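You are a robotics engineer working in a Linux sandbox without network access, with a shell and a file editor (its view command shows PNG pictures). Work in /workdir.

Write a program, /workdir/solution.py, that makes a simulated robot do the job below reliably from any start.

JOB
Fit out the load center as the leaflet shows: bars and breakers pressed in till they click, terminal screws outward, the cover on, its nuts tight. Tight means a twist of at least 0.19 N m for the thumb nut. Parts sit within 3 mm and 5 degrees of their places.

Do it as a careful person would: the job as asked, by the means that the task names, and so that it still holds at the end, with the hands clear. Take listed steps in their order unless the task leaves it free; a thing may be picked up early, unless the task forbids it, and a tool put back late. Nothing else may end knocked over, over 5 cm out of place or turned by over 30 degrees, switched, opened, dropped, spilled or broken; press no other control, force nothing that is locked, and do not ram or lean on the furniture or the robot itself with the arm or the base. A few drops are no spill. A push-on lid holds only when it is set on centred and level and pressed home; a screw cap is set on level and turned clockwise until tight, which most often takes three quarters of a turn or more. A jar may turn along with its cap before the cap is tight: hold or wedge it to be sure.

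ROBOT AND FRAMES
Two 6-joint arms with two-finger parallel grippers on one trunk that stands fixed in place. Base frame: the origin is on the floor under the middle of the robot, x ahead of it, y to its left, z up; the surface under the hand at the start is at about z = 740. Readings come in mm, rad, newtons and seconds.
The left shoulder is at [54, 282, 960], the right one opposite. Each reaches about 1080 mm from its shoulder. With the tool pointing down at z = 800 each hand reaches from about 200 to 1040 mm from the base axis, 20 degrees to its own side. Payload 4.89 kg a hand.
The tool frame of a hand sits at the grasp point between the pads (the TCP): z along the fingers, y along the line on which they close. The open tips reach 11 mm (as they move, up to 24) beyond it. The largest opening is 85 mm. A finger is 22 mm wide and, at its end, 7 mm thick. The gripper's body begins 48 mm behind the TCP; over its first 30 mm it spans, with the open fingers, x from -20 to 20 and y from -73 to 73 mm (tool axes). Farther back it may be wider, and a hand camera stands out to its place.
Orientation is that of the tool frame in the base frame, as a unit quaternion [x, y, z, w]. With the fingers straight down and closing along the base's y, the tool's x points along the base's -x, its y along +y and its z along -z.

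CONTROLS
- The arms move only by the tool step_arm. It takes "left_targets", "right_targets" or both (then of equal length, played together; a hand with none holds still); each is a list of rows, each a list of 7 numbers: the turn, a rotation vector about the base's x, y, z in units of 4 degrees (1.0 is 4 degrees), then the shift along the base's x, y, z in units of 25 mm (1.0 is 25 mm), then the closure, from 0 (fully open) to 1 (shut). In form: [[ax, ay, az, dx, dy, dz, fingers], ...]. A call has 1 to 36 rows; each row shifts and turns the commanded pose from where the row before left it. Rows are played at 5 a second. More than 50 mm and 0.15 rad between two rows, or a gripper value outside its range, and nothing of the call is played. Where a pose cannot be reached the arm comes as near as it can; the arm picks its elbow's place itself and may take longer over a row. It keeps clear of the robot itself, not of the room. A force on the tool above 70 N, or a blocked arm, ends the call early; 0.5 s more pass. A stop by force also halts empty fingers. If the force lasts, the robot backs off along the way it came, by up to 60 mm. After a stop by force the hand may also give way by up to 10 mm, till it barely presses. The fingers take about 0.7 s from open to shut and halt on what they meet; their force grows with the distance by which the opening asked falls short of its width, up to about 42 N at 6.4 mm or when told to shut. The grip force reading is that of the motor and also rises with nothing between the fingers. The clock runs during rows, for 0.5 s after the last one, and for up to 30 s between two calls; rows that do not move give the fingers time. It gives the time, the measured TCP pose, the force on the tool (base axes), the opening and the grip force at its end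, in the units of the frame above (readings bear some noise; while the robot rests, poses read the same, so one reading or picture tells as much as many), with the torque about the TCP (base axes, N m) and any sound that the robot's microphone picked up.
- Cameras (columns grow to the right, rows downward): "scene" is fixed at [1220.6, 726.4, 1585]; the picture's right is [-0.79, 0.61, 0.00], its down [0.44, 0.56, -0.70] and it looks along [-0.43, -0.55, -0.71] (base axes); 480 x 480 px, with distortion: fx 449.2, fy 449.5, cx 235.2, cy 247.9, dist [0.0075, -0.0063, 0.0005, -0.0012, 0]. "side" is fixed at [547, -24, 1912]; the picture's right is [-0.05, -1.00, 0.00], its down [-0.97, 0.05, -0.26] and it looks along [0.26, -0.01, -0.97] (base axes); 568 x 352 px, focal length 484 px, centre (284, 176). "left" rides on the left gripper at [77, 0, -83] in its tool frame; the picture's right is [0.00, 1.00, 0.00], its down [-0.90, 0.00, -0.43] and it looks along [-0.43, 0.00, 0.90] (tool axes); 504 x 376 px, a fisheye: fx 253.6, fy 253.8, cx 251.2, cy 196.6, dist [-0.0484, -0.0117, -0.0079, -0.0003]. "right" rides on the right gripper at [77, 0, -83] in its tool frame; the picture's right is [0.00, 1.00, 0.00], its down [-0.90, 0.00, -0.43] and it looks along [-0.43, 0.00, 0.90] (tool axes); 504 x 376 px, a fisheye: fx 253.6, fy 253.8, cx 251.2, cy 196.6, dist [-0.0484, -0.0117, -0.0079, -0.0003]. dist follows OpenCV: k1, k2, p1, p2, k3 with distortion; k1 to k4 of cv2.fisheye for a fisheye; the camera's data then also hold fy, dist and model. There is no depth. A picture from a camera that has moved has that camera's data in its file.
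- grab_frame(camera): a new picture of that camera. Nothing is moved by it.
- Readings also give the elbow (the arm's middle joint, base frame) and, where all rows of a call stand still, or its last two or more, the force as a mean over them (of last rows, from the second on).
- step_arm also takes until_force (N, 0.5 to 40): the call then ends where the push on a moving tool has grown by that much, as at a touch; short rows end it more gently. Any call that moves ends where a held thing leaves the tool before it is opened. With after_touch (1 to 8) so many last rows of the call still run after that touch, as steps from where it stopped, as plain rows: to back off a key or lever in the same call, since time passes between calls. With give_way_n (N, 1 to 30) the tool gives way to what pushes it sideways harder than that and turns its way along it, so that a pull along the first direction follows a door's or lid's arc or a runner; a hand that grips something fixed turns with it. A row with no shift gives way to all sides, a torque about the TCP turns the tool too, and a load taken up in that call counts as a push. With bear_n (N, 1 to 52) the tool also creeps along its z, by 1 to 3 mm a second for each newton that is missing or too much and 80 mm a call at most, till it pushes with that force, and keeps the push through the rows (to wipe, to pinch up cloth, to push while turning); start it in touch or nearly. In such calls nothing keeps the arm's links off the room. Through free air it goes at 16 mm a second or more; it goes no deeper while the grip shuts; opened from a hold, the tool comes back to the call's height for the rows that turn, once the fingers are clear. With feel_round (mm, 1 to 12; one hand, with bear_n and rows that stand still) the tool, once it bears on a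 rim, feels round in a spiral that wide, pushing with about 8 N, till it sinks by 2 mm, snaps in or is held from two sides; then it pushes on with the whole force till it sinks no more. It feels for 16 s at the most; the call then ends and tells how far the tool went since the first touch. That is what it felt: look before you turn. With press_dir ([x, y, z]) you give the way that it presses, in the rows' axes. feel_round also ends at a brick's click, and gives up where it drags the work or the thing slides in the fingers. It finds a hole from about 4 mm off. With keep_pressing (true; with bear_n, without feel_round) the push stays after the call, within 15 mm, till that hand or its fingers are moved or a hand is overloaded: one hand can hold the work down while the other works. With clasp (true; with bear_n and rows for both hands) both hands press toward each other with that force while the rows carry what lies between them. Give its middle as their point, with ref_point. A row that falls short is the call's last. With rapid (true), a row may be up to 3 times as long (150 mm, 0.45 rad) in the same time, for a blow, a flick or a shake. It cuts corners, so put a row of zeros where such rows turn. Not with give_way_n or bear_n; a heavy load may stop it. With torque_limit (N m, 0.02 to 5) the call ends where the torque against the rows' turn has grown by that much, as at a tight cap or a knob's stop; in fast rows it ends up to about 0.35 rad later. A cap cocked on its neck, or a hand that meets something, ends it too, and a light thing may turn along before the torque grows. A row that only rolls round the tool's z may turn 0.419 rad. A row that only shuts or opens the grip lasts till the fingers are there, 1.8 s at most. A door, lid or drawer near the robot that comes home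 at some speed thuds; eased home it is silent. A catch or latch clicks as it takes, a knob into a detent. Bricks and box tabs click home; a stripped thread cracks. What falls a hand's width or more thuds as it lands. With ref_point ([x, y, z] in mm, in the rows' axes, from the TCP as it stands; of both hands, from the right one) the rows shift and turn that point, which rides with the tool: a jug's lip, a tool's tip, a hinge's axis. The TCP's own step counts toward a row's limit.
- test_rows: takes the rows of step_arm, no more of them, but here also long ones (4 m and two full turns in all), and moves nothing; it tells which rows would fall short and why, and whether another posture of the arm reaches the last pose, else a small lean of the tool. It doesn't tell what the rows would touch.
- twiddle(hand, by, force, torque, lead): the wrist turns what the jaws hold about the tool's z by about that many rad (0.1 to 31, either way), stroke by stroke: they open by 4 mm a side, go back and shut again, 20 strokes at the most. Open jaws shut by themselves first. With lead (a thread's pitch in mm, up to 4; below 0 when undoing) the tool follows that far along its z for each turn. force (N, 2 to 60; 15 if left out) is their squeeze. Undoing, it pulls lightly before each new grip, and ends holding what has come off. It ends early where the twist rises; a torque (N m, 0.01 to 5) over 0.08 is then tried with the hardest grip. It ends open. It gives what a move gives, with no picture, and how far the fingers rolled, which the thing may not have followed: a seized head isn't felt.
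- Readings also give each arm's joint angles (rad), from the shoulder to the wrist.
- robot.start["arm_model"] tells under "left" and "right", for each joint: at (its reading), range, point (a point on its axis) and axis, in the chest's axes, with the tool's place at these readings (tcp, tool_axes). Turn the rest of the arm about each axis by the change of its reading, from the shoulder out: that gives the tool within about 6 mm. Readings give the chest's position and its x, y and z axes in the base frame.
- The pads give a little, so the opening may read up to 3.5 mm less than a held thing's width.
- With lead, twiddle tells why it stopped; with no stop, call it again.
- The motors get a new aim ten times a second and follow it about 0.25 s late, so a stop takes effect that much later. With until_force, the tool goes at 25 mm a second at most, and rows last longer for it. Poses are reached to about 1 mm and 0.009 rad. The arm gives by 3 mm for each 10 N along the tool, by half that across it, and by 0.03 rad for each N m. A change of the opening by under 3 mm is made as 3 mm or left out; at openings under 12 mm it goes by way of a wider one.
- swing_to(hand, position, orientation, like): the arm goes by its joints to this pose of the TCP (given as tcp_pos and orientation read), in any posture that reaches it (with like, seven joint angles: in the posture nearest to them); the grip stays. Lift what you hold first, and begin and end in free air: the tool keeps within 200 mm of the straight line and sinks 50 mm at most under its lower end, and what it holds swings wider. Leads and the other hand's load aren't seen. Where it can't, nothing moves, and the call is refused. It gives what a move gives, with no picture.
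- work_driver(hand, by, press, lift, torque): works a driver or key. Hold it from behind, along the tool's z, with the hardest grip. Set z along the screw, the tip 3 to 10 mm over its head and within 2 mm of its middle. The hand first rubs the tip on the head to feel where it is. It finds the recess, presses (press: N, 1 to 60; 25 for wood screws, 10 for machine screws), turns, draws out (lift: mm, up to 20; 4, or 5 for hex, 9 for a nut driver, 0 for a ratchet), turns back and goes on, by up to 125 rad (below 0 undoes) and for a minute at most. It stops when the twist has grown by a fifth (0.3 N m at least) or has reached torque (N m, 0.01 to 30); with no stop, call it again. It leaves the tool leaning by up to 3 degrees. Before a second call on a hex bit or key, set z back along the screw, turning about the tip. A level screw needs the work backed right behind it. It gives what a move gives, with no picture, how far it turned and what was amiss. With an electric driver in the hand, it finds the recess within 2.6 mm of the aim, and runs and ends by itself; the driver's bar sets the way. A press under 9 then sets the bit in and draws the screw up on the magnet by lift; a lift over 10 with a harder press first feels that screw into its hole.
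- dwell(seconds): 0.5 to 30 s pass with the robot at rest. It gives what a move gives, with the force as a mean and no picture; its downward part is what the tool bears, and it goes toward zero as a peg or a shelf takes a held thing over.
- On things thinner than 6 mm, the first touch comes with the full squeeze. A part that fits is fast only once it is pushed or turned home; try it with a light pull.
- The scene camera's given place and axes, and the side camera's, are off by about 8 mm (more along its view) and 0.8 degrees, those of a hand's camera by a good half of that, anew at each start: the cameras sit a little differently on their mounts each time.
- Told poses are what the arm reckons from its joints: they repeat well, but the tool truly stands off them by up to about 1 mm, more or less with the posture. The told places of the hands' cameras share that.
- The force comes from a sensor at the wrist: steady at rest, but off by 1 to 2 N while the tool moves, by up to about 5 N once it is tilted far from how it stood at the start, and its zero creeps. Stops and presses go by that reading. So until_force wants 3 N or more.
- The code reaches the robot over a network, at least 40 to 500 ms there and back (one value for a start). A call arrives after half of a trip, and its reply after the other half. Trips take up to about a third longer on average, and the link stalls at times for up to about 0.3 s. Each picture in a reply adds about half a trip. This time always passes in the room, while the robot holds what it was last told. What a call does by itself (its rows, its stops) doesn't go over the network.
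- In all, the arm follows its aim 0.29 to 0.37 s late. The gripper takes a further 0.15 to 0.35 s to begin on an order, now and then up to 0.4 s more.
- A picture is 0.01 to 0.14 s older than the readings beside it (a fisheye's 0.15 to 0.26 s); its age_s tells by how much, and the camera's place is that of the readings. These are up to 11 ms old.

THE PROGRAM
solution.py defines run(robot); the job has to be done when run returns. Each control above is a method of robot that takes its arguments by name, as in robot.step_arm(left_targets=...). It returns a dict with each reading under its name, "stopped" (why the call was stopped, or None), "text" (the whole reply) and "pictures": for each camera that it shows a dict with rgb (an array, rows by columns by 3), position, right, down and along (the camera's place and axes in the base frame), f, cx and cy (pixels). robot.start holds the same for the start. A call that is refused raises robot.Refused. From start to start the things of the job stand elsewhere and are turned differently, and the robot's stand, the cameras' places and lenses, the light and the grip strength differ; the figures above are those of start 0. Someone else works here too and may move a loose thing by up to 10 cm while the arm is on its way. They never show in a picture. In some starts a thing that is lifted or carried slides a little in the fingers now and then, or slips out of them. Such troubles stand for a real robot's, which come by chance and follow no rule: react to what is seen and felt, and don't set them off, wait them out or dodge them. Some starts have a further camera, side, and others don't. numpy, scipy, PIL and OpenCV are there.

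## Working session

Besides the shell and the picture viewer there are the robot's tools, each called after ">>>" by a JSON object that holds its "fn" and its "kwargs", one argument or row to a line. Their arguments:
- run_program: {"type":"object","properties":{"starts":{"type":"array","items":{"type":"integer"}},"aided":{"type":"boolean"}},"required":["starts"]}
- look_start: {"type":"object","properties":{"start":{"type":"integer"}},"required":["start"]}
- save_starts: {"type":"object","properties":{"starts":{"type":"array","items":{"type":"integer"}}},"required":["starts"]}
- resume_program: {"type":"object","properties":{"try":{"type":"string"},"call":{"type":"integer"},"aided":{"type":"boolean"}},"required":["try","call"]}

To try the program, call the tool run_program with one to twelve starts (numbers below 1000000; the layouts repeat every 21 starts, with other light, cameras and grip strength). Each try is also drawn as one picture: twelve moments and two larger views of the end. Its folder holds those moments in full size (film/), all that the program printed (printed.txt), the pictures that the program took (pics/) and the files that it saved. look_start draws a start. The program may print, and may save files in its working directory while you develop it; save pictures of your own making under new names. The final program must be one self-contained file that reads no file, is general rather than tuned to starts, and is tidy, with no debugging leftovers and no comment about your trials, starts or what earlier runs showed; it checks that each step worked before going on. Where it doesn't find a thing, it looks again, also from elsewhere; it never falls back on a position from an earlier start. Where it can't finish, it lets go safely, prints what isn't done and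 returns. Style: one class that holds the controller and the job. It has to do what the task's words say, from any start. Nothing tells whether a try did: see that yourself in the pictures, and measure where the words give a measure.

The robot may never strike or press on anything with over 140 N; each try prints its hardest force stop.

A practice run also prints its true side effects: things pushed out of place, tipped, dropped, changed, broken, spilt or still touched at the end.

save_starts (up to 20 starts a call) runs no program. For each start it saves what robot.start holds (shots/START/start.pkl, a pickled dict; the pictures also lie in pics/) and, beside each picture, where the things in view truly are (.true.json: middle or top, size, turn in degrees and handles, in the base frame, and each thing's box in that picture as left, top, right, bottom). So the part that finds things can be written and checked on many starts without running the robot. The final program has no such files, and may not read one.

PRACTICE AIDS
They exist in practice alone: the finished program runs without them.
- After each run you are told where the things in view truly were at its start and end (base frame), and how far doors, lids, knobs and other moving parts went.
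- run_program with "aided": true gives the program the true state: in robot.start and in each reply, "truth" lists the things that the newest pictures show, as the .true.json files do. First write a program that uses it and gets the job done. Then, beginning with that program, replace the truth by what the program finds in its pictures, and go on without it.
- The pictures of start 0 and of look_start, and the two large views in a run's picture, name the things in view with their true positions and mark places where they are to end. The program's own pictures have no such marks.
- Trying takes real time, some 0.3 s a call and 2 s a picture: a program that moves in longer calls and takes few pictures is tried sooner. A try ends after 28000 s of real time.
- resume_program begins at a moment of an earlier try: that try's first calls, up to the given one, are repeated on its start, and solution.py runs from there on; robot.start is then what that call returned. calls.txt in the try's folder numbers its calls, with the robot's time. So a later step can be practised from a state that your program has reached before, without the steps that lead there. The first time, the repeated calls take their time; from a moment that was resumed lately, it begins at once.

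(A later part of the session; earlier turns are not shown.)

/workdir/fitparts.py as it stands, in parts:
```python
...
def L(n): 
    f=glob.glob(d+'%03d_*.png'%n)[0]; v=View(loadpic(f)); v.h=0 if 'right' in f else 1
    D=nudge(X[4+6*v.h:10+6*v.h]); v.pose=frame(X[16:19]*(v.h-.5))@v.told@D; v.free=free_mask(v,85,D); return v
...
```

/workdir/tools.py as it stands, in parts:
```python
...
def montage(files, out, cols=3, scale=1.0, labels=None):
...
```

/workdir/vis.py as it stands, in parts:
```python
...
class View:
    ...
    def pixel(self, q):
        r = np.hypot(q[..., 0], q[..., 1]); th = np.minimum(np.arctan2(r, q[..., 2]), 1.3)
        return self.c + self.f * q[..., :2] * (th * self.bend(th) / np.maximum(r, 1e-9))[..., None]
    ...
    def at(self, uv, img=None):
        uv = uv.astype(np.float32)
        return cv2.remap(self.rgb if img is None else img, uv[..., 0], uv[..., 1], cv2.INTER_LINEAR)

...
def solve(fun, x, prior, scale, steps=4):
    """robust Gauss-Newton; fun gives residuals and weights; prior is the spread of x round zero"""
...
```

```bash
mkdir -p /workdir/src && cd /workdir && cat > src/a_helpers.py <<'E'
"""Fit out a load center with two arms and the cameras on their hands.

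Lengths are in mm and angles in degrees. Poses are 4 x 4 matrices. Each thing is described by a few
coloured blocks, which serve to find it in a picture, to measure its pose and to keep clear of it.
"""
from types import SimpleNamespace

import cv2
import numpy as np
from scipy.spatial.transform import Rotation


# ---------------------------------------------------------------------------------------- poses

def frame(xyz=(0, 0, 0), rotation=np.eye(3)):
    pose = np.eye(4)
    pose[:3, :3], pose[:3, 3] = rotation, xyz
    return pose


def nudge(x=0., y=0., z=0., rx=0., ry=0., rz=0.):
    """The pose made of a shift and a rotation vector."""
    return frame((x, y, z), Rotation.from_rotvec([rx, ry, rz], degrees=True).as_matrix())


def unnudge(pose):
    return np.r_[pose[:3, 3], Rotation.from_matrix(pose[:3, :3]).as_rotvec(degrees=True)]


def inv(pose):
    return np.linalg.inv(pose)


def move(pose, points):
    return np.asarray(points, float) @ pose[:3, :3].T + pose[:3, 3]


def raised(pose, by):
    return frame((0, 0, by)) @ pose


def at_height(pose, z):
    return raised(pose, z - pose[2, 3])


def bearing(vector):
    return np.degrees(np.arctan2(vector[1], vector[0]))


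def along(angle):
    return np.array([np.cos(np.radians(angle)), np.sin(np.radians(angle))])


def wrap(angle):
    return (angle + 180) % 360 - 180


def tool_pose(xyz, yaw=0., lean=(0., 0.)):
    """Fingers down and turned by yaw, then leaned so that they point toward +x and +y."""
    return nudge(*xyz, lean[1], -lean[0]) @ nudge(rz=yaw) @ nudge(ry=180)


def tool_angles(pose):
    """The yaw and lean from which tool_pose makes this orientation."""
    z = pose[:3, 2]
    lean = along(bearing(z)) * np.degrees(np.arccos(np.clip(-z[2], -1, 1)))
    return bearing((nudge(rx=-lean[1], ry=lean[0]) @ pose)[:2, 0] * -1), lean


# --------------------------------------------------------------------------------------- shapes

TAN = np.array([190., 160., 118.])
BLACK, CHARCOAL, SLATE = (22, 20, 19), (42, 38, 35), (76, 70, 65)
GREY, STEEL, WHITE = (190, 186, 180), (200, 196, 190), (232, 226, 215)
BLUE, YELLOW, RED, GREEN = (55, 105, 195), (228, 198, 45), (205, 35, 28), (35, 150, 55)
COPPER, BRASS = (205, 105, 55), (175, 120, 25)


def block(x, y, z, colour, edges=True, disc=False):
    """A cuboid, or an upright cylinder, by its spans; a single number spans both ways."""
    spans = np.array([sorted(s) if np.ndim(s) else (-s, s) for s in (x, y, z)], float)
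    return [*spans[:, 0], *spans[:, 1], *colour, edges, disc]


def peg(x, y, radius, z, colour, edges=True):
    return block((x - radius, x + radius), (y - radius, y + radius), z, colour, edges, disc=True)


def kind(name, blocks, keys, grain, turn_step, symmetry=1, **more):
    """keys: the blocks by which it is searched for, on a grid of grain mm and turn_step degrees."""
    blocks = np.array(blocks, float)
    return SimpleNamespace(name=name, blocks=blocks, keys=keys, grain=grain, turn_step=turn_step,
                           symmetry=symmetry, half=np.abs(blocks[:, [3, 4]]).max(0), top=blocks[:, 5].max(), **more)


def breaker(name, colour, poles):
    """The terminal screws lie toward +x."""
    half = 12.5 + (poles - 1) * PITCH / 2
    blocks = [block(22, half, (45, 57), colour), block(38, half, (0, 45), CHARCOAL),
              block((1.6, 8.6), half - 7.5, (57, 65.5), BLACK)]
    blocks += [peg(30, (k - (poles - 1) / 2) * PITCH, 4.5, (45, 46), STEEL, edges=False) for k in range(poles)]
    return kind(name, blocks, [0], 2., 10, family='breaker')


def bar(name, colour, foot):
    blocks = [block(50, 6, (6, 19), colour), block(50, 6, (0, 6), foot)]
    return kind(name, blocks, [0], 2., 6, symmetry=2, family='bar')


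def cover():
    """The label lies toward -y."""
    sheet = (0, 2.6)
    blocks = [block(34.7, (-155, -95.5), (2.6, 2.7), YELLOW), block(5.6, 50, (27, 35.5), CHARCOAL, edges=False),
              block(17.5, 80, sheet, GREY), block(64.8, (-170, -80), sheet, GREY),
              block(64.8, (80, 95), sheet, GREY), block(64.8, (149, 170), sheet, GREY)]
    for s in (1, -1):
        blocks += [block((s * 64.8, s * 115), 170, sheet, GREY), block((s * 24, s * 64.8), (95, 149), sheet, GREY)]
    return kind('cover', blocks, [0, 1, 6, 8], 4., 3, family='cover')


def box():
    """The holders of the bars lie toward -y, the socket of the main breaker toward +y."""
    blocks = [block(85.4, 82.7, (3, 13.4), SLATE), block(54.8, (-117.1, -94.9), (3, 34.4), WHITE),
              block(54.8, (-153.4, -131.2), (3, 34.4), GREEN), block(43.6, (90.7, 153.6), (3, 17.4), CHARCOAL),
              block(113, 168, (0, 3), GREY, edges=False), block(2.8, 80, (13.4, 27), BLACK, edges=False)]
    for s in (1, -1):
        blocks += [block((s * 113, s * 115), 170, (0, RIM), GREY), block(115, (s * 168, s * 170), (0, RIM), GREY),
                   block((s * 3, s * 24.4), 78.5, (13.4, 13.7), COPPER),
                   block((s * 80.2, s * 85.4), 83.1, (13.4, 19.4), STEEL)]
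        blocks += [block((s * 81.7, s * 115), (t * 136.7, t * 170), (RIM - 8, RIM), GREY) for t in (1, -1)]
    return kind('box', blocks, [0, 1, 2, 3], 4., 3, family='box')


def tip(opening):
    """How far the fingertips reach beyond the tool's centre point."""
    return np.sqrt(57.5 ** 2 - (opening / 2 - 5.7) ** 2) - 33


def gripper(opening):
    """The hand as its camera sees it; only the pads have exact edges."""
    y, z = opening / 2 + .35, tip(opening) - .2
    blocks = [block(37, 37, (-120, -58), BLACK, edges=False)]
    for s in (1, -1):
        blocks += [block(10.6, (s * y, s * (y + 6.5)), (z - 37.5, z), CHARCOAL),
                   block(9, (s * (y + 6.5), s * (y + 14)), (z - 38, z - 5), CHARCOAL, edges=False),
                   block(15, (s * (y + 1), s * (y + 32)), (z - 62, z - 36), CHARCOAL, edges=False),
                   block(20, (s * (y + 1), s * 73), (-90, z - 55), CHARCOAL, edges=False)]
    return np.array(blocks, float)


PITCH = 26.2
RIM = 61.1
BOX, COVER = box(), cover()
NUT = kind('thumb nut', [peg(0, 0, 13, (0, 14), BRASS), peg(0, 0, 3.2, (14, 14.1), BLACK)],
           [0, 1], 1., 360, family='nut')
NEUTRAL, GROUND = bar('neutral bar', STEEL, WHITE), bar('ground bar', COPPER, GREEN)
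MAIN, DOUBLE = breaker('main breaker', GREEN, 2), breaker('red breaker', RED, 2)
B15, B20, TANDEM = (breaker(name + ' breaker', colour, 1)
                    for name, colour in (('blue', BLUE), ('yellow', YELLOW), ('white', WHITE)))
MOUNT = frame((77, 0, -82.5), Rotation.from_euler('zyx', [90, -25.5, 0], degrees=True).as_matrix())


def cast(blocks, origin, rays):
    """Where rays first hit the blocks: the distance, the block, and whether on a level face."""
    rays = np.where(np.abs(rays) < 1e-9, 1e-9, rays)[:, None, :]
    a, b = (blocks[:, :3] - origin) / rays, (blocks[:, 3:6] - origin) / rays
    enter, leave = np.minimum(a, b), np.maximum(a, b)
    for k in np.flatnonzero(blocks[:, 10]):
        offset, flat = origin[:2] - (blocks[k, :2] + blocks[k, 3:5]) / 2, rays[:, 0, :2]
        square = (flat ** 2).sum(1)
        middle = -flat @ offset / square
        chord = middle ** 2 + ((blocks[k, 3] - blocks[k, 0]) ** 2 / 4 - offset @ offset) / square
        chord = np.sign(chord) * np.sqrt(np.abs(chord))
        enter[:, k, :2], leave[:, k, :2] = (middle - chord)[:, None], (middle + chord)[:, None]
    distance = enter.max(-1)
    distance = np.where((distance <= leave.min(-1)) & (distance > 0), distance, np.inf)
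    ray, hit = np.arange(len(distance)), distance.argmin(1)
    return distance[ray, hit], hit, enter[ray, hit].argmax(-1) == 2


def render(blocks, origin, rays):
    distance, hit, level = cast(blocks, origin, rays)
    return np.where(np.isfinite(distance)[:, None], blocks[hit, 6:9] * np.where(level, 1, .62)[:, None], TAN)


def outline(blocks, gap):
    """Points along the edges of the blocks, with the edges' directions."""
    points, directions = [], []
    for row in blocks[blocks[:, 9] > 0]:
        low, size = row[:3], row[3:6] - row[:3]
        if row[10]:
            ring = along(np.arange(0, 360, 15)).T
            for z in (0, 1):
                points.append(low + size * np.c_[(ring + 1) / 2, np.full(len(ring), z)])
                directions.append(np.c_[-ring[:, 1], ring[:, 0], np.zeros(len(ring))])
            continue
        for axis in np.flatnonzero(size >= 5):
            count = max(1, int((size[axis] - 3) / gap))
            share = (1.5 + (np.arange(count) + .5) / count * (size[axis] - 3)) / size[axis]
            for corner in ((0, 0), (0, 1), (1, 0), (1, 1)):
                points.append(low + size * np.insert(np.tile(np.array(corner, float), (count, 1)), axis, share, 1))
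                directions.append(np.tile(np.eye(3)[axis], (count, 1)))
    return np.vstack(points), np.vstack(directions)


# ------------------------------------------------------------------------------------- pictures

def bend(view, angle):
    return np.polyval([*view.k[::-1], 1], angle ** 2)


def to_pixels(view, points):
    """Fisheye projection of points given in the camera's axes."""
    radius = np.maximum(np.hypot(points[..., 0], points[..., 1]), 1e-9)
    angle = np.minimum(np.arctan2(radius, points[..., 2]), 1.3)
    return view.c + view.f * points[..., :2] * (angle * bend(view, angle) / radius)[..., None]


def to_rays(view, pixels):
    flat = (pixels - view.c) / view.f
    angle = radius = np.maximum(np.linalg.norm(flat, axis=-1), 1e-9)
    for _ in range(8):
        angle = np.minimum(radius / bend(view, angle), 1.3)
    return np.concatenate([flat * (np.sin(angle) / radius)[..., None], np.cos(angle)[..., None]], -1)


def sample(image, pixels):
    pixels = np.ascontiguousarray(pixels, np.float32)
    if pixels.ndim == 2:
        return sample(image, pixels[None])[0] if len(pixels) else np.zeros((0, *image.shape[2:]))
    return cv2.remap(image, pixels, None, cv2.INTER_LINEAR)


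def balance(rgb):
    """Even out brightness and colour cast by the look of the table."""
    rgb = rgb.astype(np.float32)
    r, g, b = np.moveaxis(rgb, -1, 0)
    table = (r > 100) & (r < 250) & (g > .72 * r) & (g < .95 * r) & (b > .55 * g) & (b < .86 * g)
    return rgb * (TAN / np.median(rgb[table], 0)).astype(np.float32) if table.mean() > .02 else rgb


def free_pixels(view, camera=None, opening=0.):
    """The pixels that the lens covers and, if the camera's pose in the tool is given, no finger hides."""
    height, width = view.rgb.shape[:2]
    grid = np.stack(np.meshgrid(np.arange(1., width + 2, 3), np.arange(1., height + 2, 3)), -1)
    hidden = np.linalg.norm(grid - view.c, axis=-1) > 240
    if camera is not None:
        rays = to_rays(view, grid.reshape(-1, 2)) @ camera[:3, :3].T
        hidden |= np.isfinite(cast(gripper(opening), camera[:3, 3], rays)[0]).reshape(hidden.shape)
    hidden = cv2.dilate(hidden.astype(np.uint8), np.ones((3, 3), np.uint8))
    free = np.kron(1 - hidden, np.ones((3, 3)))[:height, :width].astype(np.float32)
    free[:4] = free[-4:] = free[:, :4] = free[:, -4:] = 0
    return free


def likeness(rgb, colour):
    """How much pixels look like a colour, from 0 to 1, with little regard for shading."""
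    def tone(c):
        c = np.log(np.asarray(c, np.float32) + 40)
        return c - .72 * c.mean(-1, keepdims=True)
    spread = .12 + .5 * np.linalg.norm(tone(colour) - tone(TAN), axis=-1)
    return np.exp(-(np.linalg.norm(tone(rgb) - tone(colour), axis=-1) / np.minimum(spread, .42)) ** 2)


def find_edges(view, blocks, pose, reach, gap):
    """Match the visible edges of blocks, at a pose in the camera's axes, to edges within reach pixels."""
    points, directions = outline(blocks, gap)
    origin = inv(pose)[:3, 3]
    distance = np.linalg.norm(points - origin, axis=1)
    pixels = to_pixels(view, move(pose, points))
    seen = sample(view.free, pixels) > .99
    seen[seen] = cast(blocks, origin, ((points - origin) / distance[:, None])[seen])[0] > distance[seen] - .3
    points, directions, distance, pixels = points[seen], directions[seen], distance[seen], pixels[seen]
    tangent = to_pixels(view, move(pose, points + directions)) - pixels
    length = np.linalg.norm(tangent, axis=1) + 1e-9
    tangent /= length[:, None]
    normal = tangent[:, ::-1] * [1, -1]
    side = [render(blocks, origin, to_rays(view, pixels + s * normal) @ pose[:3, :3]) for s in (-2.2, -.15, .15, 2.2)]
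    step = side[2] - side[1]
    contrast = np.linalg.norm(step, axis=1)
    clutter = np.linalg.norm(side[0] - side[1], axis=1) + np.linalg.norm(side[2] - side[3], axis=1)
    clean = (contrast > 40) & (clutter < .3 * contrast) & (length * distance > .35 * view.f[0])
    points, pixels, tangent, normal = points[clean], pixels[clean], tangent[clean], normal[clean]
    if not len(points):
        return SimpleNamespace(points=points, pixels=pixels, normal=normal, weight=np.zeros(0))
    shifts = np.arange(-reach - 1.5, reach + 1.6, .5)
    line = pixels[:, None] + shifts[:, None] * normal[:, None]
    profile = sum(sample(view.rgb, line + s * tangent[:, None]) for s in (-1, 0, 1)) / 3
    profile = np.einsum('nsc,nc->ns', profile, step[clean] / contrast[clean, None])
    slope = (profile[:, 4:] - profile[:, :-4]) / 2
    before, here, after, shifts = slope[:, :-2], slope[:, 1:-1], slope[:, 2:], shifts[3:-3]
    peak = (here >= before) & (here > after)
    best = np.arange(len(points)), np.where(peak, here * np.exp(-.5 * (shifts / reach) ** 2), -1e9).argmax(1)
    curve = np.minimum(before[best] - 2 * here[best] + after[best], -1e-6)
    shift = shifts[best[1]] + .25 * np.clip((before[best] - after[best]) / curve, -1, 1)
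    return SimpleNamespace(points=points, pixels=pixels + shift[:, None] * normal, normal=normal,
                           weight=np.clip((here[best] - 4) / 20, 0, 1) * peak[best])


def fit_edges(sights, poses_of, start, spread, reaches, gap=3.):
    """Fit parameters to the edges in several (view, blocks); poses_of gives the blocks' poses in each camera.

    spread is how far from zero each parameter is expected to lie. Also returns the share of matched edges.
    """
    values, prior = np.array(start, float), np.diag(1 / np.array(spread, float) ** 2)
    for reach in reaches:
        found = [find_edges(view, blocks, pose, reach, gap) for (view, blocks), pose in zip(sights, poses_of(values))]
        strength = np.concatenate([edges.weight for edges in found])

        def misses(trial):
            return np.concatenate([((to_pixels(view, move(pose, e.points)) - e.pixels) * e.normal).sum(1)
                                   for (view, _), pose, e in zip(sights, poses_of(trial), found)])
        for _ in range(3):
            miss = misses(values)
            slopes = np.stack([(misses(values + 1e-3 * unit) - miss) / 1e-3 for unit in np.eye(len(values))], 1)
            weight = strength / (1 + (2 * miss / reach) ** 2) ** 2
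            values -= np.linalg.solve(slopes.T @ (slopes * weight[:, None]) + prior,
                                      slopes.T @ (miss * weight) + prior @ values)
    return values, ((strength > .2) & (np.abs(misses(values)) < 1.5)).sum() / (len(strength) + 3)


def resemblance(view, shape, pose):
    """How well the view shows a thing at a pose, from 0 to 1, and which share of its top is in sight."""
    pose = inv(view.pose) @ pose
    origin = inv(pose)[:3, 3]
    grid = np.stack(np.meshgrid(np.linspace(.2, .8, 5), np.linspace(.2, .8, 5), [1.]), -1).reshape(-1, 3)
    scores, in_sight = [], []
    for k, row in enumerate(shape.blocks):
        points = row[:3] + (row[3:6] - row[:3]) * grid
        pixels = to_pixels(view, move(pose, points))
        free = sample(view.free, pixels) > .99
        seen = free & (cast(shape.blocks, origin, points - origin)[1] == k)
        in_sight.append(free.mean())
        if seen.sum() > 2:
            scores.append(likeness(sample(view.rgb, pixels[seen]), row[6:9]).mean())
    return (np.mean(scores) if scores else 0.), np.mean(in_sight)


def search(view, shape, ground, middle, radius):
    """Poses at which the key colours of a thing stand out in the view, best first."""
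    ticks = np.arange(-radius - shape.half.max(), radius + shape.half.max(), shape.grain)
    grid = np.stack(np.meshgrid(middle[0] + ticks, middle[1] + ticks, indexing='ij'), -1)
    margin = max(3 * shape.grain, 4)
    size = int((np.hypot(*np.abs(shape.blocks[shape.keys][:, :5]).max(0)[[3, 4]]) + margin) / shape.grain) + 1
    window = np.stack(np.meshgrid(*[np.arange(-size, size + 1) * shape.grain] * 2, indexing='ij'), -1)
    turns = np.arange(0, 180 if len(shape.keys) == 1 else 360, shape.turn_step)
    scores = np.zeros((len(turns), len(ticks), len(ticks)), np.float32)
    for row in shape.blocks[shape.keys]:
        pixels = to_pixels(view, move(inv(view.pose), np.insert(grid, 2, ground + row[5], -1)))
        paint = likeness(sample(view.rgb, pixels), row[6:9]) * sample(view.free, pixels)
        for score, turn in zip(scores, turns):
            offset = window @ nudge(rz=turn)[:2, :2] - (row[:2] + row[3:5]) / 2
            half = (row[3:5] - row[:2]) / 2
            beyond = np.linalg.norm(offset, axis=-1) - half[0] if row[10] else (np.abs(offset) - half).max(-1)
            inside, around = beyond <= 0, (beyond > 0) & (beyond <= margin)
            kernel = (inside / inside.sum() - around / around.sum()) / len(shape.keys)
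            score += cv2.filter2D(paint.astype(np.float32), -1, kernel, borderType=cv2.BORDER_CONSTANT)
    best = scores.max(0)
    peaks = (best == cv2.dilate(best, np.ones((size, size), np.uint8))) & (best > .15)
    peaks &= np.linalg.norm(grid - middle[:2], axis=-1) < radius
    return [(best[i, j], nudge(*grid[i, j], ground, rz=turns[scores[:, i, j].argmax()]))
            for i, j in sorted(zip(*np.nonzero(peaks)), key=lambda peak: -best[peak])]


def refine(views, shape, pose, reaches=(6, 3, 2)):
    """The pose of an upright thing, fitted to its edges, and the share of them that were found."""
    def placed(v):
        return pose @ nudge(v[0], v[1], rz=v[2])
    values, matched = fit_edges([(view, shape.blocks) for view in views],
                                lambda v: [inv(view.pose) @ placed(v) for view in views],
                                np.zeros(3), (8, 8, .01 if shape is NUT else 8), reaches)
    return placed(values), matched
E
cat > tmp/t_cal.py <<'E'
import sys; sys.path.insert(0,'/workdir'); sys.path.insert(0,'/workdir/src')
from a_helpers import *
import pickle, time
np.set_printoptions(precision=2,suppress=True,linewidth=220)
def mk(d,cam=None):
    p=d['pic']; u,_,vt=np.linalg.svd(np.array([p['right'],p['down'],p['along']],float).T)
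    v=SimpleNamespace(rgb=balance(p['rgb']),f=np.array([p['f'],p['fy']]),c=np.array([p['cx'],p['cy']]),k=np.array(p['dist']),w=d['w'],tag=d['tag'],
      tool=frame(d['tcp'][:3,3],u@vt@MOUNT[:3,:3].T))
    v.free=free_pixels(v,cam,d['w']); v.pose=v.tool@(MOUNT if cam is None else cam); return v
if __name__=='__main__':
  out={}
  for s in range(1,11):
    V=pickle.load(open('runs/008_start%d/views.pkl'%s,'rb'))
    for h in ('left','right'):
        t0=time.time(); W=[d for d in V if d['hand']==h]
        F=[(mk(d),gripper(d['w'])) for d in W if d['tag']=='fingers']
        off,q=fit_edges(F,lambda v:[inv(MOUNT@nudge(*v))]*2,np.zeros(6),[6,6,6,.3,.3,.3],(30,20,12,6,3,2),1.5)
        cam=MOUNT@nudge(*off)
        hv=mk([d for d in W if d['tag']=='high'][0],cam)
        c=search(hv,BOX,740,np.array([820,0]),200); T=c[0][1]
        B=[mk(d,cam) for d in W if d['tag'] in('box','high')]
        T,q1=refine([hv],BOX,T,(8,4,2))
        def poses(v): 
            C=MOUNT@nudge(*v[:6]); P=T@nudge(*v[6:9],rz=v[9]); return [inv(C)]*2+[inv(b.tool@C)@P for b in B]
        x,q2=fit_edges(F+[(b,BOX.blocks) for b in B],poses,np.r_[off,0,0,0,0],[6,6,6,.5,.5,.5,10,10,10,3],(6,4,3,2,2),3)
        P=T@nudge(*x[6:9],rz=x[9]); out[s,h]=(MOUNT@nudge(*x[:6]),P)
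        print(s,h[0],'%.2f %.2f %.2f'%(q,q1,q2),'%.2f %d'%(c[0][0],len(c)),x[:6],(x[:3]-off[:3]).round(1),unnudge(P)[[0,1,2,5]],'%.1fs'%(time.time()-t0))
  pickle.dump(out,open('tmp/cal.pkl','wb'))
E
python3 tmp/t_cal.py
```

```text
1 l 0.93 0.83 0.82 0.34 2 [ 1.92 -1.32 -4.25 -0.31 -0.09 -0.02] [ 0.2 -0.1  0.2] [819.58  -0.46 739.79   0.03] 2.3s
1 r 0.93 0.84 0.83 0.33 2 [ 2.11 -1.94 -0.77 -0.2   0.02  0.15] [0.2 0.1 0.3] [820.68  -0.11 742.12   0.11] 2.3s
2 l 0.93 0.84 0.81 0.36 3 [-0.07  3.61 -8.3  -0.01 -0.04  0.05] [0.3 0.2 0.1] [819.85  -0.87 740.3    0.04] 2.3s
2 r 0.93 0.82 0.82 0.37 3 [-0.95 -0.2   1.14 -0.5  -0.12  0.77] [ 0.9 -0.3  0.4] [819.72  -0.46 740.92  -0.13] 2.2s
3 l 0.93 0.76 0.80 0.37 2 [-3.02  5.98  7.77 -0.35  0.33 -0.09] [-0.3  0.   0.3] [819.71  -0.18 740.73  -0.02] 2.1s
3 r 0.93 0.83 0.83 0.34 2 [-1.57 -0.41  5.67  0.22  0.07  0.64] [0.5 0.7 0. ] [819.8    0.31 740.96   0.04] 2.3s
4 l 0.93 0.79 0.83 0.33 2 [ 0.48  3.87  3.47  0.36 -0.05 -0.02] [0.3 1.3 0.2] [820.35  -0.13 741.18  -0.04] 2.3s
4 r 0.93 0.82 0.81 0.35 3 [-3.82  1.41 -5.05 -0.18 -0.11  0.32] [ 0.4 -0.1  0.1] [819.95   0.11 740.38   0.08] 2.3s
5 l 0.93 0.76 0.78 0.36 3 [-0.64 -1.46  6.8  -0.65 -0.07  0.09] [ 0.1 -0.7  0.4] [820.15  -0.33 740.84   0.09] 2.3s
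5 r 0.93 0.76 0.78 0.35 4 [  4.51  -5.11 -11.64  -0.62  -0.23  -0.01] [ 0.5 -1.   0.4] [820.1   -0.44 740.73  -0.12] 2.2s
6 l 0.93 0.80 0.81 0.38 2 [-2.83  0.7  10.01 -0.08  0.48  0.05] [-0.6  0.3  0.1] [819.68  -0.21 740.36   0.17] 2.1s
6 r 0.93 0.85 0.84 0.36 2 [ 2.5  -4.41 -5.11  0.02  0.    0.14] [0.4 0.6 0.1] [819.34   0.09 740.81  -0.12] 2.1s
7 l 0.87 0.84 0.80 0.36 3 [ 1.9   2.34 -0.14 -0.29 -0.12  0.28] [ 0.3 -0.5  0.2] [819.38  -0.65 740.33   0.02] 2.1s
7 r 0.86 0.81 0.77 0.36 2 [-2.18  1.08  0.38 -0.46  0.08 -0.16] [-0.2 -0.7  0.3] [820.26  -0.1  740.34  -0.28] 2.1s
8 l 0.88 0.83 0.79 0.34 1 [-2.14  0.49 -5.44 -0.32  0.    0.32] [ 0.4 -0.4  0.3] [819.73  -0.29 740.31  -0.15] 2.1s
8 r 0.87 0.81 0.82 0.34 1 [-3.43 -1.01 -1.22 -0.38  0.34  0.3 ] [-0.2  0.   0.6] [820.37   0.27 741.35   0.33] 2.1s
9 l 0.93 0.83 0.81 0.39 2 [ 6.31  1.46  5.18 -0.18  0.79  0.03] [-0.9  0.2  0.1] [820.06  -0.72 740.78  -0.07] 2.1s
9 r 0.93 0.83 0.84 0.36 3 [-0.91  0.73 -1.77  0.04  0.18 -0.03] [-0.2  0.5  0.1] [819.67   0.02 741.04   0.16] 2.1s
10 l 0.93 0.83 0.81 0.37 2 [ -4.02   4.68 -11.05  -0.03   0.41  -0.04] [-0.9  0.3  0.2] [819.99  -0.34 740.14   0.23] 2.0s
10 r 0.93 0.80 0.80 0.36 1 [ 1.05 -3.34  5.8  -0.24  0.09  0.11] [ 0.  -0.3  0.1] [819.27   0.7  740.6   -0.05] 2.3s
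```

```bash
cd /workdir && cat > tmp/t_det.py <<'E'
from t_cal import *
import json,glob,collections
cal=pickle.load(open('tmp/cal.pkl','rb'))
def truth(s):
    T={}
    for f in glob.glob('shots/%d/pics/*.true.json'%s):
        for t in json.load(open(f))['things']: T[t['name'],tuple(t['centre'])]=t
    return list(T.values())
KINDS=[NEUTRAL,GROUND,MAIN,DOUBLE,B15,B20,TANDEM,COVER,NUT]
def identify(v,shape,guess):
    best=None
    for flip in ((0,180) if shape.family=='breaker' else (0,)):
        P,m=refine([v],shape,guess@nudge(rz=flip)); r,vis=resemblance(v,shape,P)
        if best is None or r*m>best[0]*best[1]: best=(r,m,vis,P)
    return best
if __name__=='__main__':
  rec=[]; cols=collections.defaultdict(list)
  for s in range(1,11):
    V=pickle.load(open('runs/008_start%d/views.pkl'%s,'rb')); TR=truth(s); t0=time.time()
    for n,d in enumerate(V):
        if d['tag'] not in('over','high'): continue
        cam,Bx=cal[s,d['hand']]; v=mk(d,cam); mid=v.pose[:3,3]+[80,0,0]
        for sh in KINDS:
            for sc,g in search(v,sh,Bx[2,3],mid,280)[:6]:
                r,m,vis,P=identify(v,sh,g)
                t=min(TR,key=lambda t:np.hypot(*(P[:2,3]-t['centre'][:2]))); e=P[:2,3]-t['centre'][:2]
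                ey=wrap((bearing(P[:2,0])-t['yaw']-90)*sh.symmetry)/sh.symmetry
                q=inv(v.pose)@P; ang=np.degrees(np.arctan2(np.hypot(*(P[:2,3]-v.pose[:2,3])),v.pose[2,3]-740))
                rec.append((s,n,sh.name,sc,r,m,vis,ang,*P[:2,3],t['name'],np.hypot(*e),ey))
                if np.hypot(*e)<3 and r>.4 and vis>.9:
                    for k,row in enumerate(sh.blocks[:3]):
                        pt=row[:3]+(row[3:6]-row[:3])*np.array([[a,b,1] for a in(.15,.85) for b in (.3,.7)])
                        cols[sh.name,k].append(np.median(sample(v.rgb,to_pixels(v,move(q,pt))),0))
    print(s,round(time.time()-t0),end='; ',flush=True)
  pickle.dump(rec,open('tmp/rec.pkl','wb'))
  for k in sorted(cols): print(k,len(cols[k]),np.percentile(cols[k],[10,50,90],axis=0).round().astype(int).tolist())
E
cd /workdir && PYTHONPATH=tmp python3 tmp/t_det.py
cat > tmp/t_rep.py <<'E'
import pickle,numpy as np,cv2
rec=pickle.load(open('tmp/rec.pkl','rb'))
names=sorted(set(r[2] for r in rec))
fam={'neutral bar':'neutral bar','ground bar':'ground bar','main breaker':'main breaker','red breaker':'double breaker','cover':'panel cover','thumb nut':'thumb nut'}
im=np.full((900,1500,3),255,np.uint8)
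for i,n in enumerate(names):
    ox,oy=(i%3)*500,(i//3)*300; cv2.putText(im,n,(ox+5,oy+15),0,.5,(0,0,0)); cv2.rectangle(im,(ox,oy),(ox+500,oy+300),(0,0,0))
    for g in np.arange(.2,1,.2): cv2.line(im,(ox+int(g*500),oy),(ox+int(g*500),oy+300),(220,220,220)); cv2.line(im,(ox,oy+int(g*300)),(ox+500,oy+int(g*300)),(220,220,220))
    E=[]
    for r in rec:
        if r[2]!=n or r[6]<.9 or r[7]>45: continue
        ok=r[10]==fam.get(n,'branch breaker') and r[11]<5 and (abs(r[12])<6 or n=='thumb nut')
        c=(0,160,0) if ok else ((255,0,0) if r[11]<15 and r[10]==fam.get(n,'branch breaker') else (0,0,255))
        cv2.circle(im,(ox+int(r[4]*500),oy+300-int(r[5]*300)),2,c,-1)
        if ok and r[4]>.4: E.append((r[11],abs(r[12])))
    print(n,len(E),np.percentile(E,[50,90,100],axis=0).round(1).tolist())
cv2.imwrite('tmp/m1.png',im)
E
python3 tmp/t_rep.py
```

```text
Traceback (most recent call last):
  File "/workdir/tmp/t_det.py", line 1, in <module>
    from t_cal import *
  File "/workdir/tmp/t_cal.py", line 2, in <module>
    from a_helpers import *
  File "/workdir/src/a_helpers.py", line 8, in <module>
    import cv2
ModuleNotFoundError: No module named 'cv2'
Traceback (most recent call last):
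  File "/workdir/tmp/t_rep.py", line 2, in <module>
    rec=pickle.load(open('tmp/rec.pkl','rb'))
                    ~~~~^^^^^^^^^^^^^^^^^^^^
FileNotFoundError: [Errno 2] No such file or directory: 'tmp/rec.pkl'
```

View /workdir/tmp/m1.png

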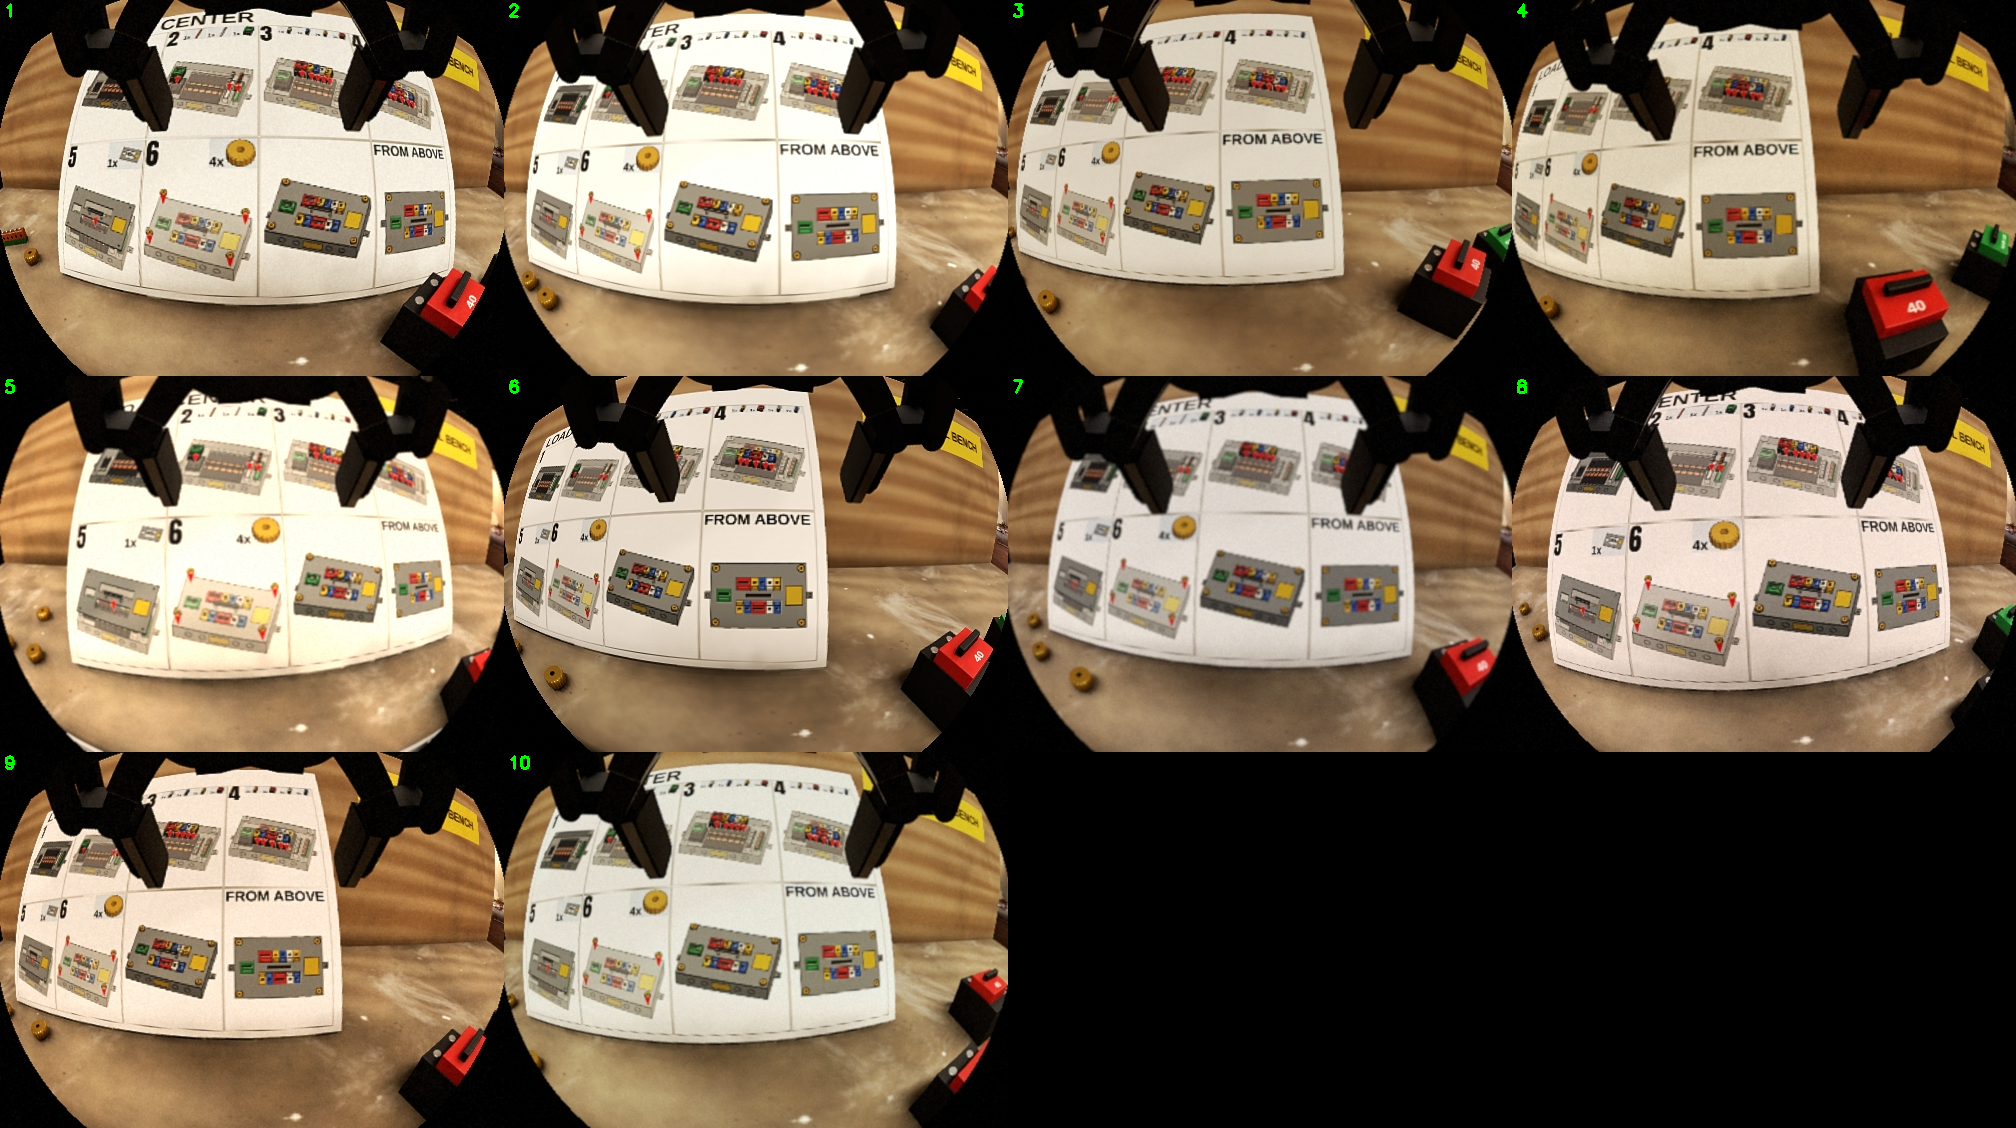

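```bash
cd /workdir && python3 tmp/t_det.py && python3 tmp/t_rep.py
```

```text
1 26; 2 26; 3 27; 4 27; 5 27; 6 27; 7 28; 8 30; 9 28; 10 28; ('blue breaker', 0) 78 [[116, 166, 216], [148, 191, 252], [170, 217, 287]]
('blue breaker', 1) 78 [[64, 63, 66], [81, 81, 81], [95, 103, 137]]
('blue breaker', 2) 78 [[57, 63, 79], [73, 77, 93], [88, 97, 120]]
('cover', 0) 23 [[232, 223, 70], [250, 246, 94], [280, 275, 105]]
('cover', 1) 23 [[59, 53, 42], [70, 63, 55], [83, 75, 68]]
('cover', 2) 23 [[126, 119, 111], [191, 188, 180], [215, 211, 205]]
('ground bar', 0) 14 [[168, 83, 41], [178, 99, 55], [213, 121, 67]]
('ground bar', 1) 14 [[99, 44, 11], [124, 59, 21], [201, 121, 69]]
('main breaker', 0) 9 [[63, 181, 85], [71, 186, 89], [79, 193, 96]]
('main breaker', 1) 9 [[40, 54, 40], [55, 77, 45], [58, 106, 61]]
('main breaker', 2) 9 [[44, 58, 40], [52, 62, 45], [56, 62, 49]]
('neutral bar', 0) 27 [[185, 176, 165], [196, 188, 176], [260, 263, 262]]
('neutral bar', 1) 27 [[111, 97, 79], [134, 121, 103], [247, 248, 245]]
('red breaker', 0) 16 [[239, 50, 40], [249, 58, 47], [261, 67, 58]]
('red breaker', 1) 16 [[58, 45, 39], [121, 55, 49], [147, 79, 73]]
('red breaker', 2) 16 [[66, 39, 34], [84, 47, 43], [101, 53, 50]]
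('thumb nut', 0) 42 [[181, 129, 44], [203, 154, 56], [233, 177, 65]]
('thumb nut', 1) 42 [[104, 64, 5], [131, 91, 9], [146, 100, 17]]
('white breaker', 0) 49 [[228, 228, 212], [256, 258, 256], [274, 280, 289]]
('white breaker', 1) 49 [[69, 61, 56], [103, 98, 91], [152, 150, 148]]
('white breaker', 2) 49 [[75, 68, 62], [94, 88, 84], [124, 117, 112]]
('yellow breaker', 0) 82 [[202, 173, 27], [219, 198, 44], [238, 220, 78]]
('yellow breaker', 1) 82 [[81, 69, 40], [107, 94, 58], [151, 139, 80]]
('yellow breaker', 2) 82 [[84, 66, 20], [109, 93, 38], [128, 114, 58]]
blue breaker 77 [[0.9, 0.4], [1.8, 0.9], [2.8, 1.9]]
cover 23 [[0.5, 0.3], [1.2, 0.6], [1.5, 0.7]]
ground bar 14 [[0.7, 0.3], [2.0, 0.7], [4.8, 0.7]]
main breaker 9 [[0.6, 0.3], [1.1, 0.5], [1.7, 0.6]]
neutral bar 28 [[1.0, 0.2], [1.5, 0.4], [3.8, 0.4]]
red breaker 16 [[0.9, 0.4], [1.2, 1.1], [3.6, 1.3]]
thumb nut 36 [[0.9, 17.0], [1.5, 31.0], [2.8, 32.0]]
white breaker 50 [[1.0, 0.4], [2.5, 0.9], [3.2, 2.2]]
yellow breaker 82 [[0.8, 0.3], [1.8, 1.1], [2.3, 2.7]]
```

View /workdir/tmp/m1.png

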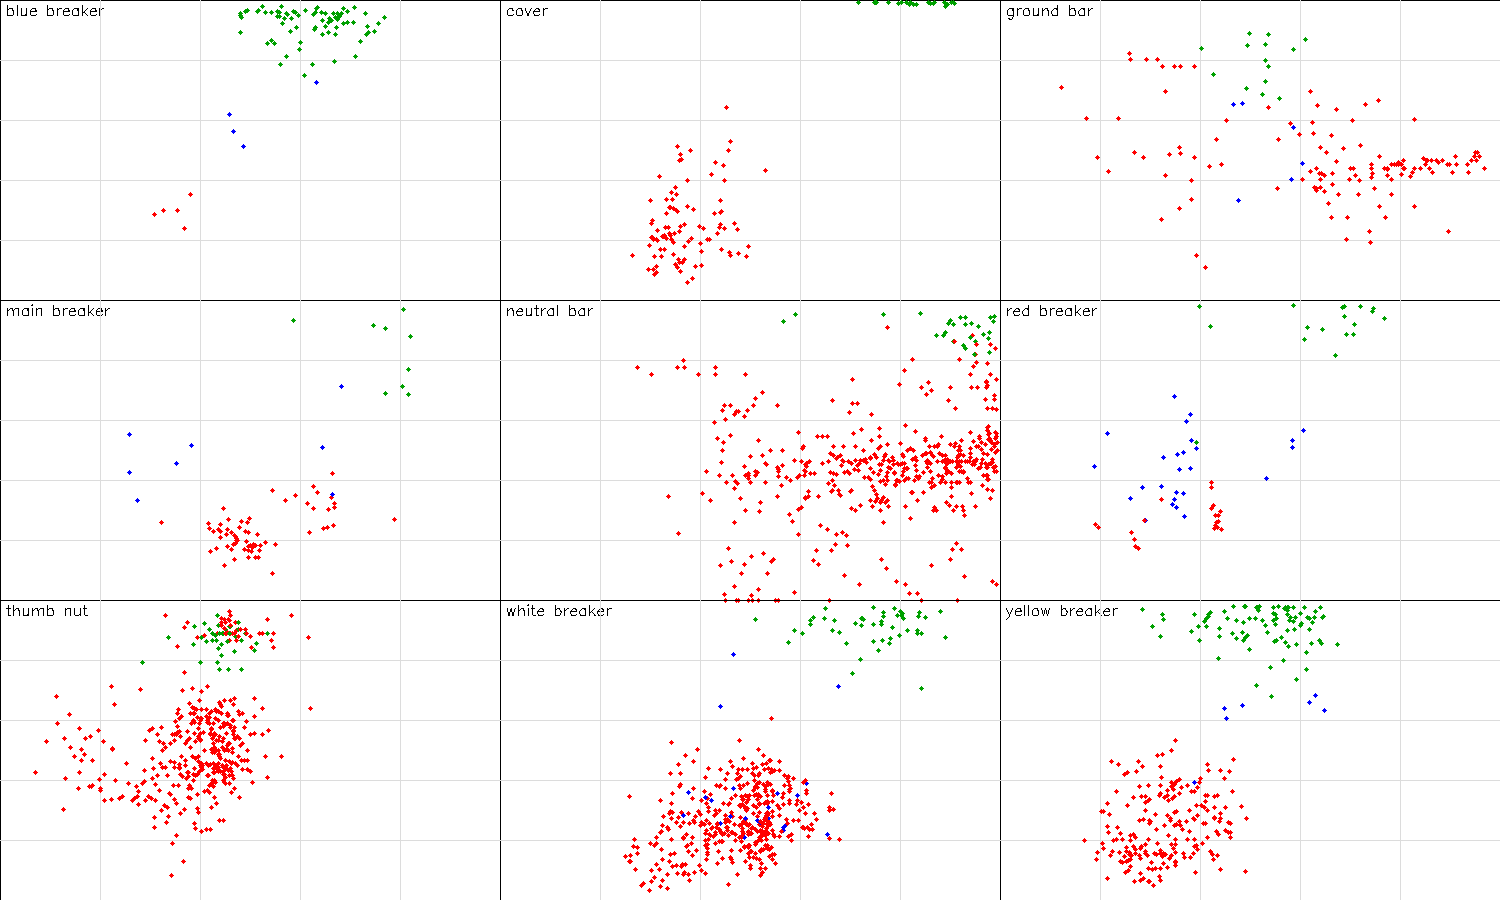

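```bash
cd /workdir && cat > tmp/o5.py <<'E'
import sys; sys.path.insert(0,'/workdir')
from fitparts import *
def loc(v,T,hx,hy,z,res=.25):
    X,Y=np.meshgrid(np.arange(-hx,hx,res),np.arange(hy,-hy,-res)); P=move(T,np.stack([X,Y,np.full_like(X,z)],-1))
    im=v.at(v.pixel(move(inv(v.pose),P))).astype(np.uint8).copy()
    for x in range(-50,51,10): im[:6,int((x+hx)/res)]=(0,255,255)
    return im[...,::-1].copy()
ims=[loc(L(n),flat(920.35,420.48,740,115.36),60,22,20) for n in (143,146,148,150)]+[loc(L(n),flat(949.66,227.45,740,110.5),60,22,20) for n in (150,153,101,121)]
montage(ims,'tmp/m1.png',2)
E
python3 tmp/o5.py
```

```text
(no output)
```

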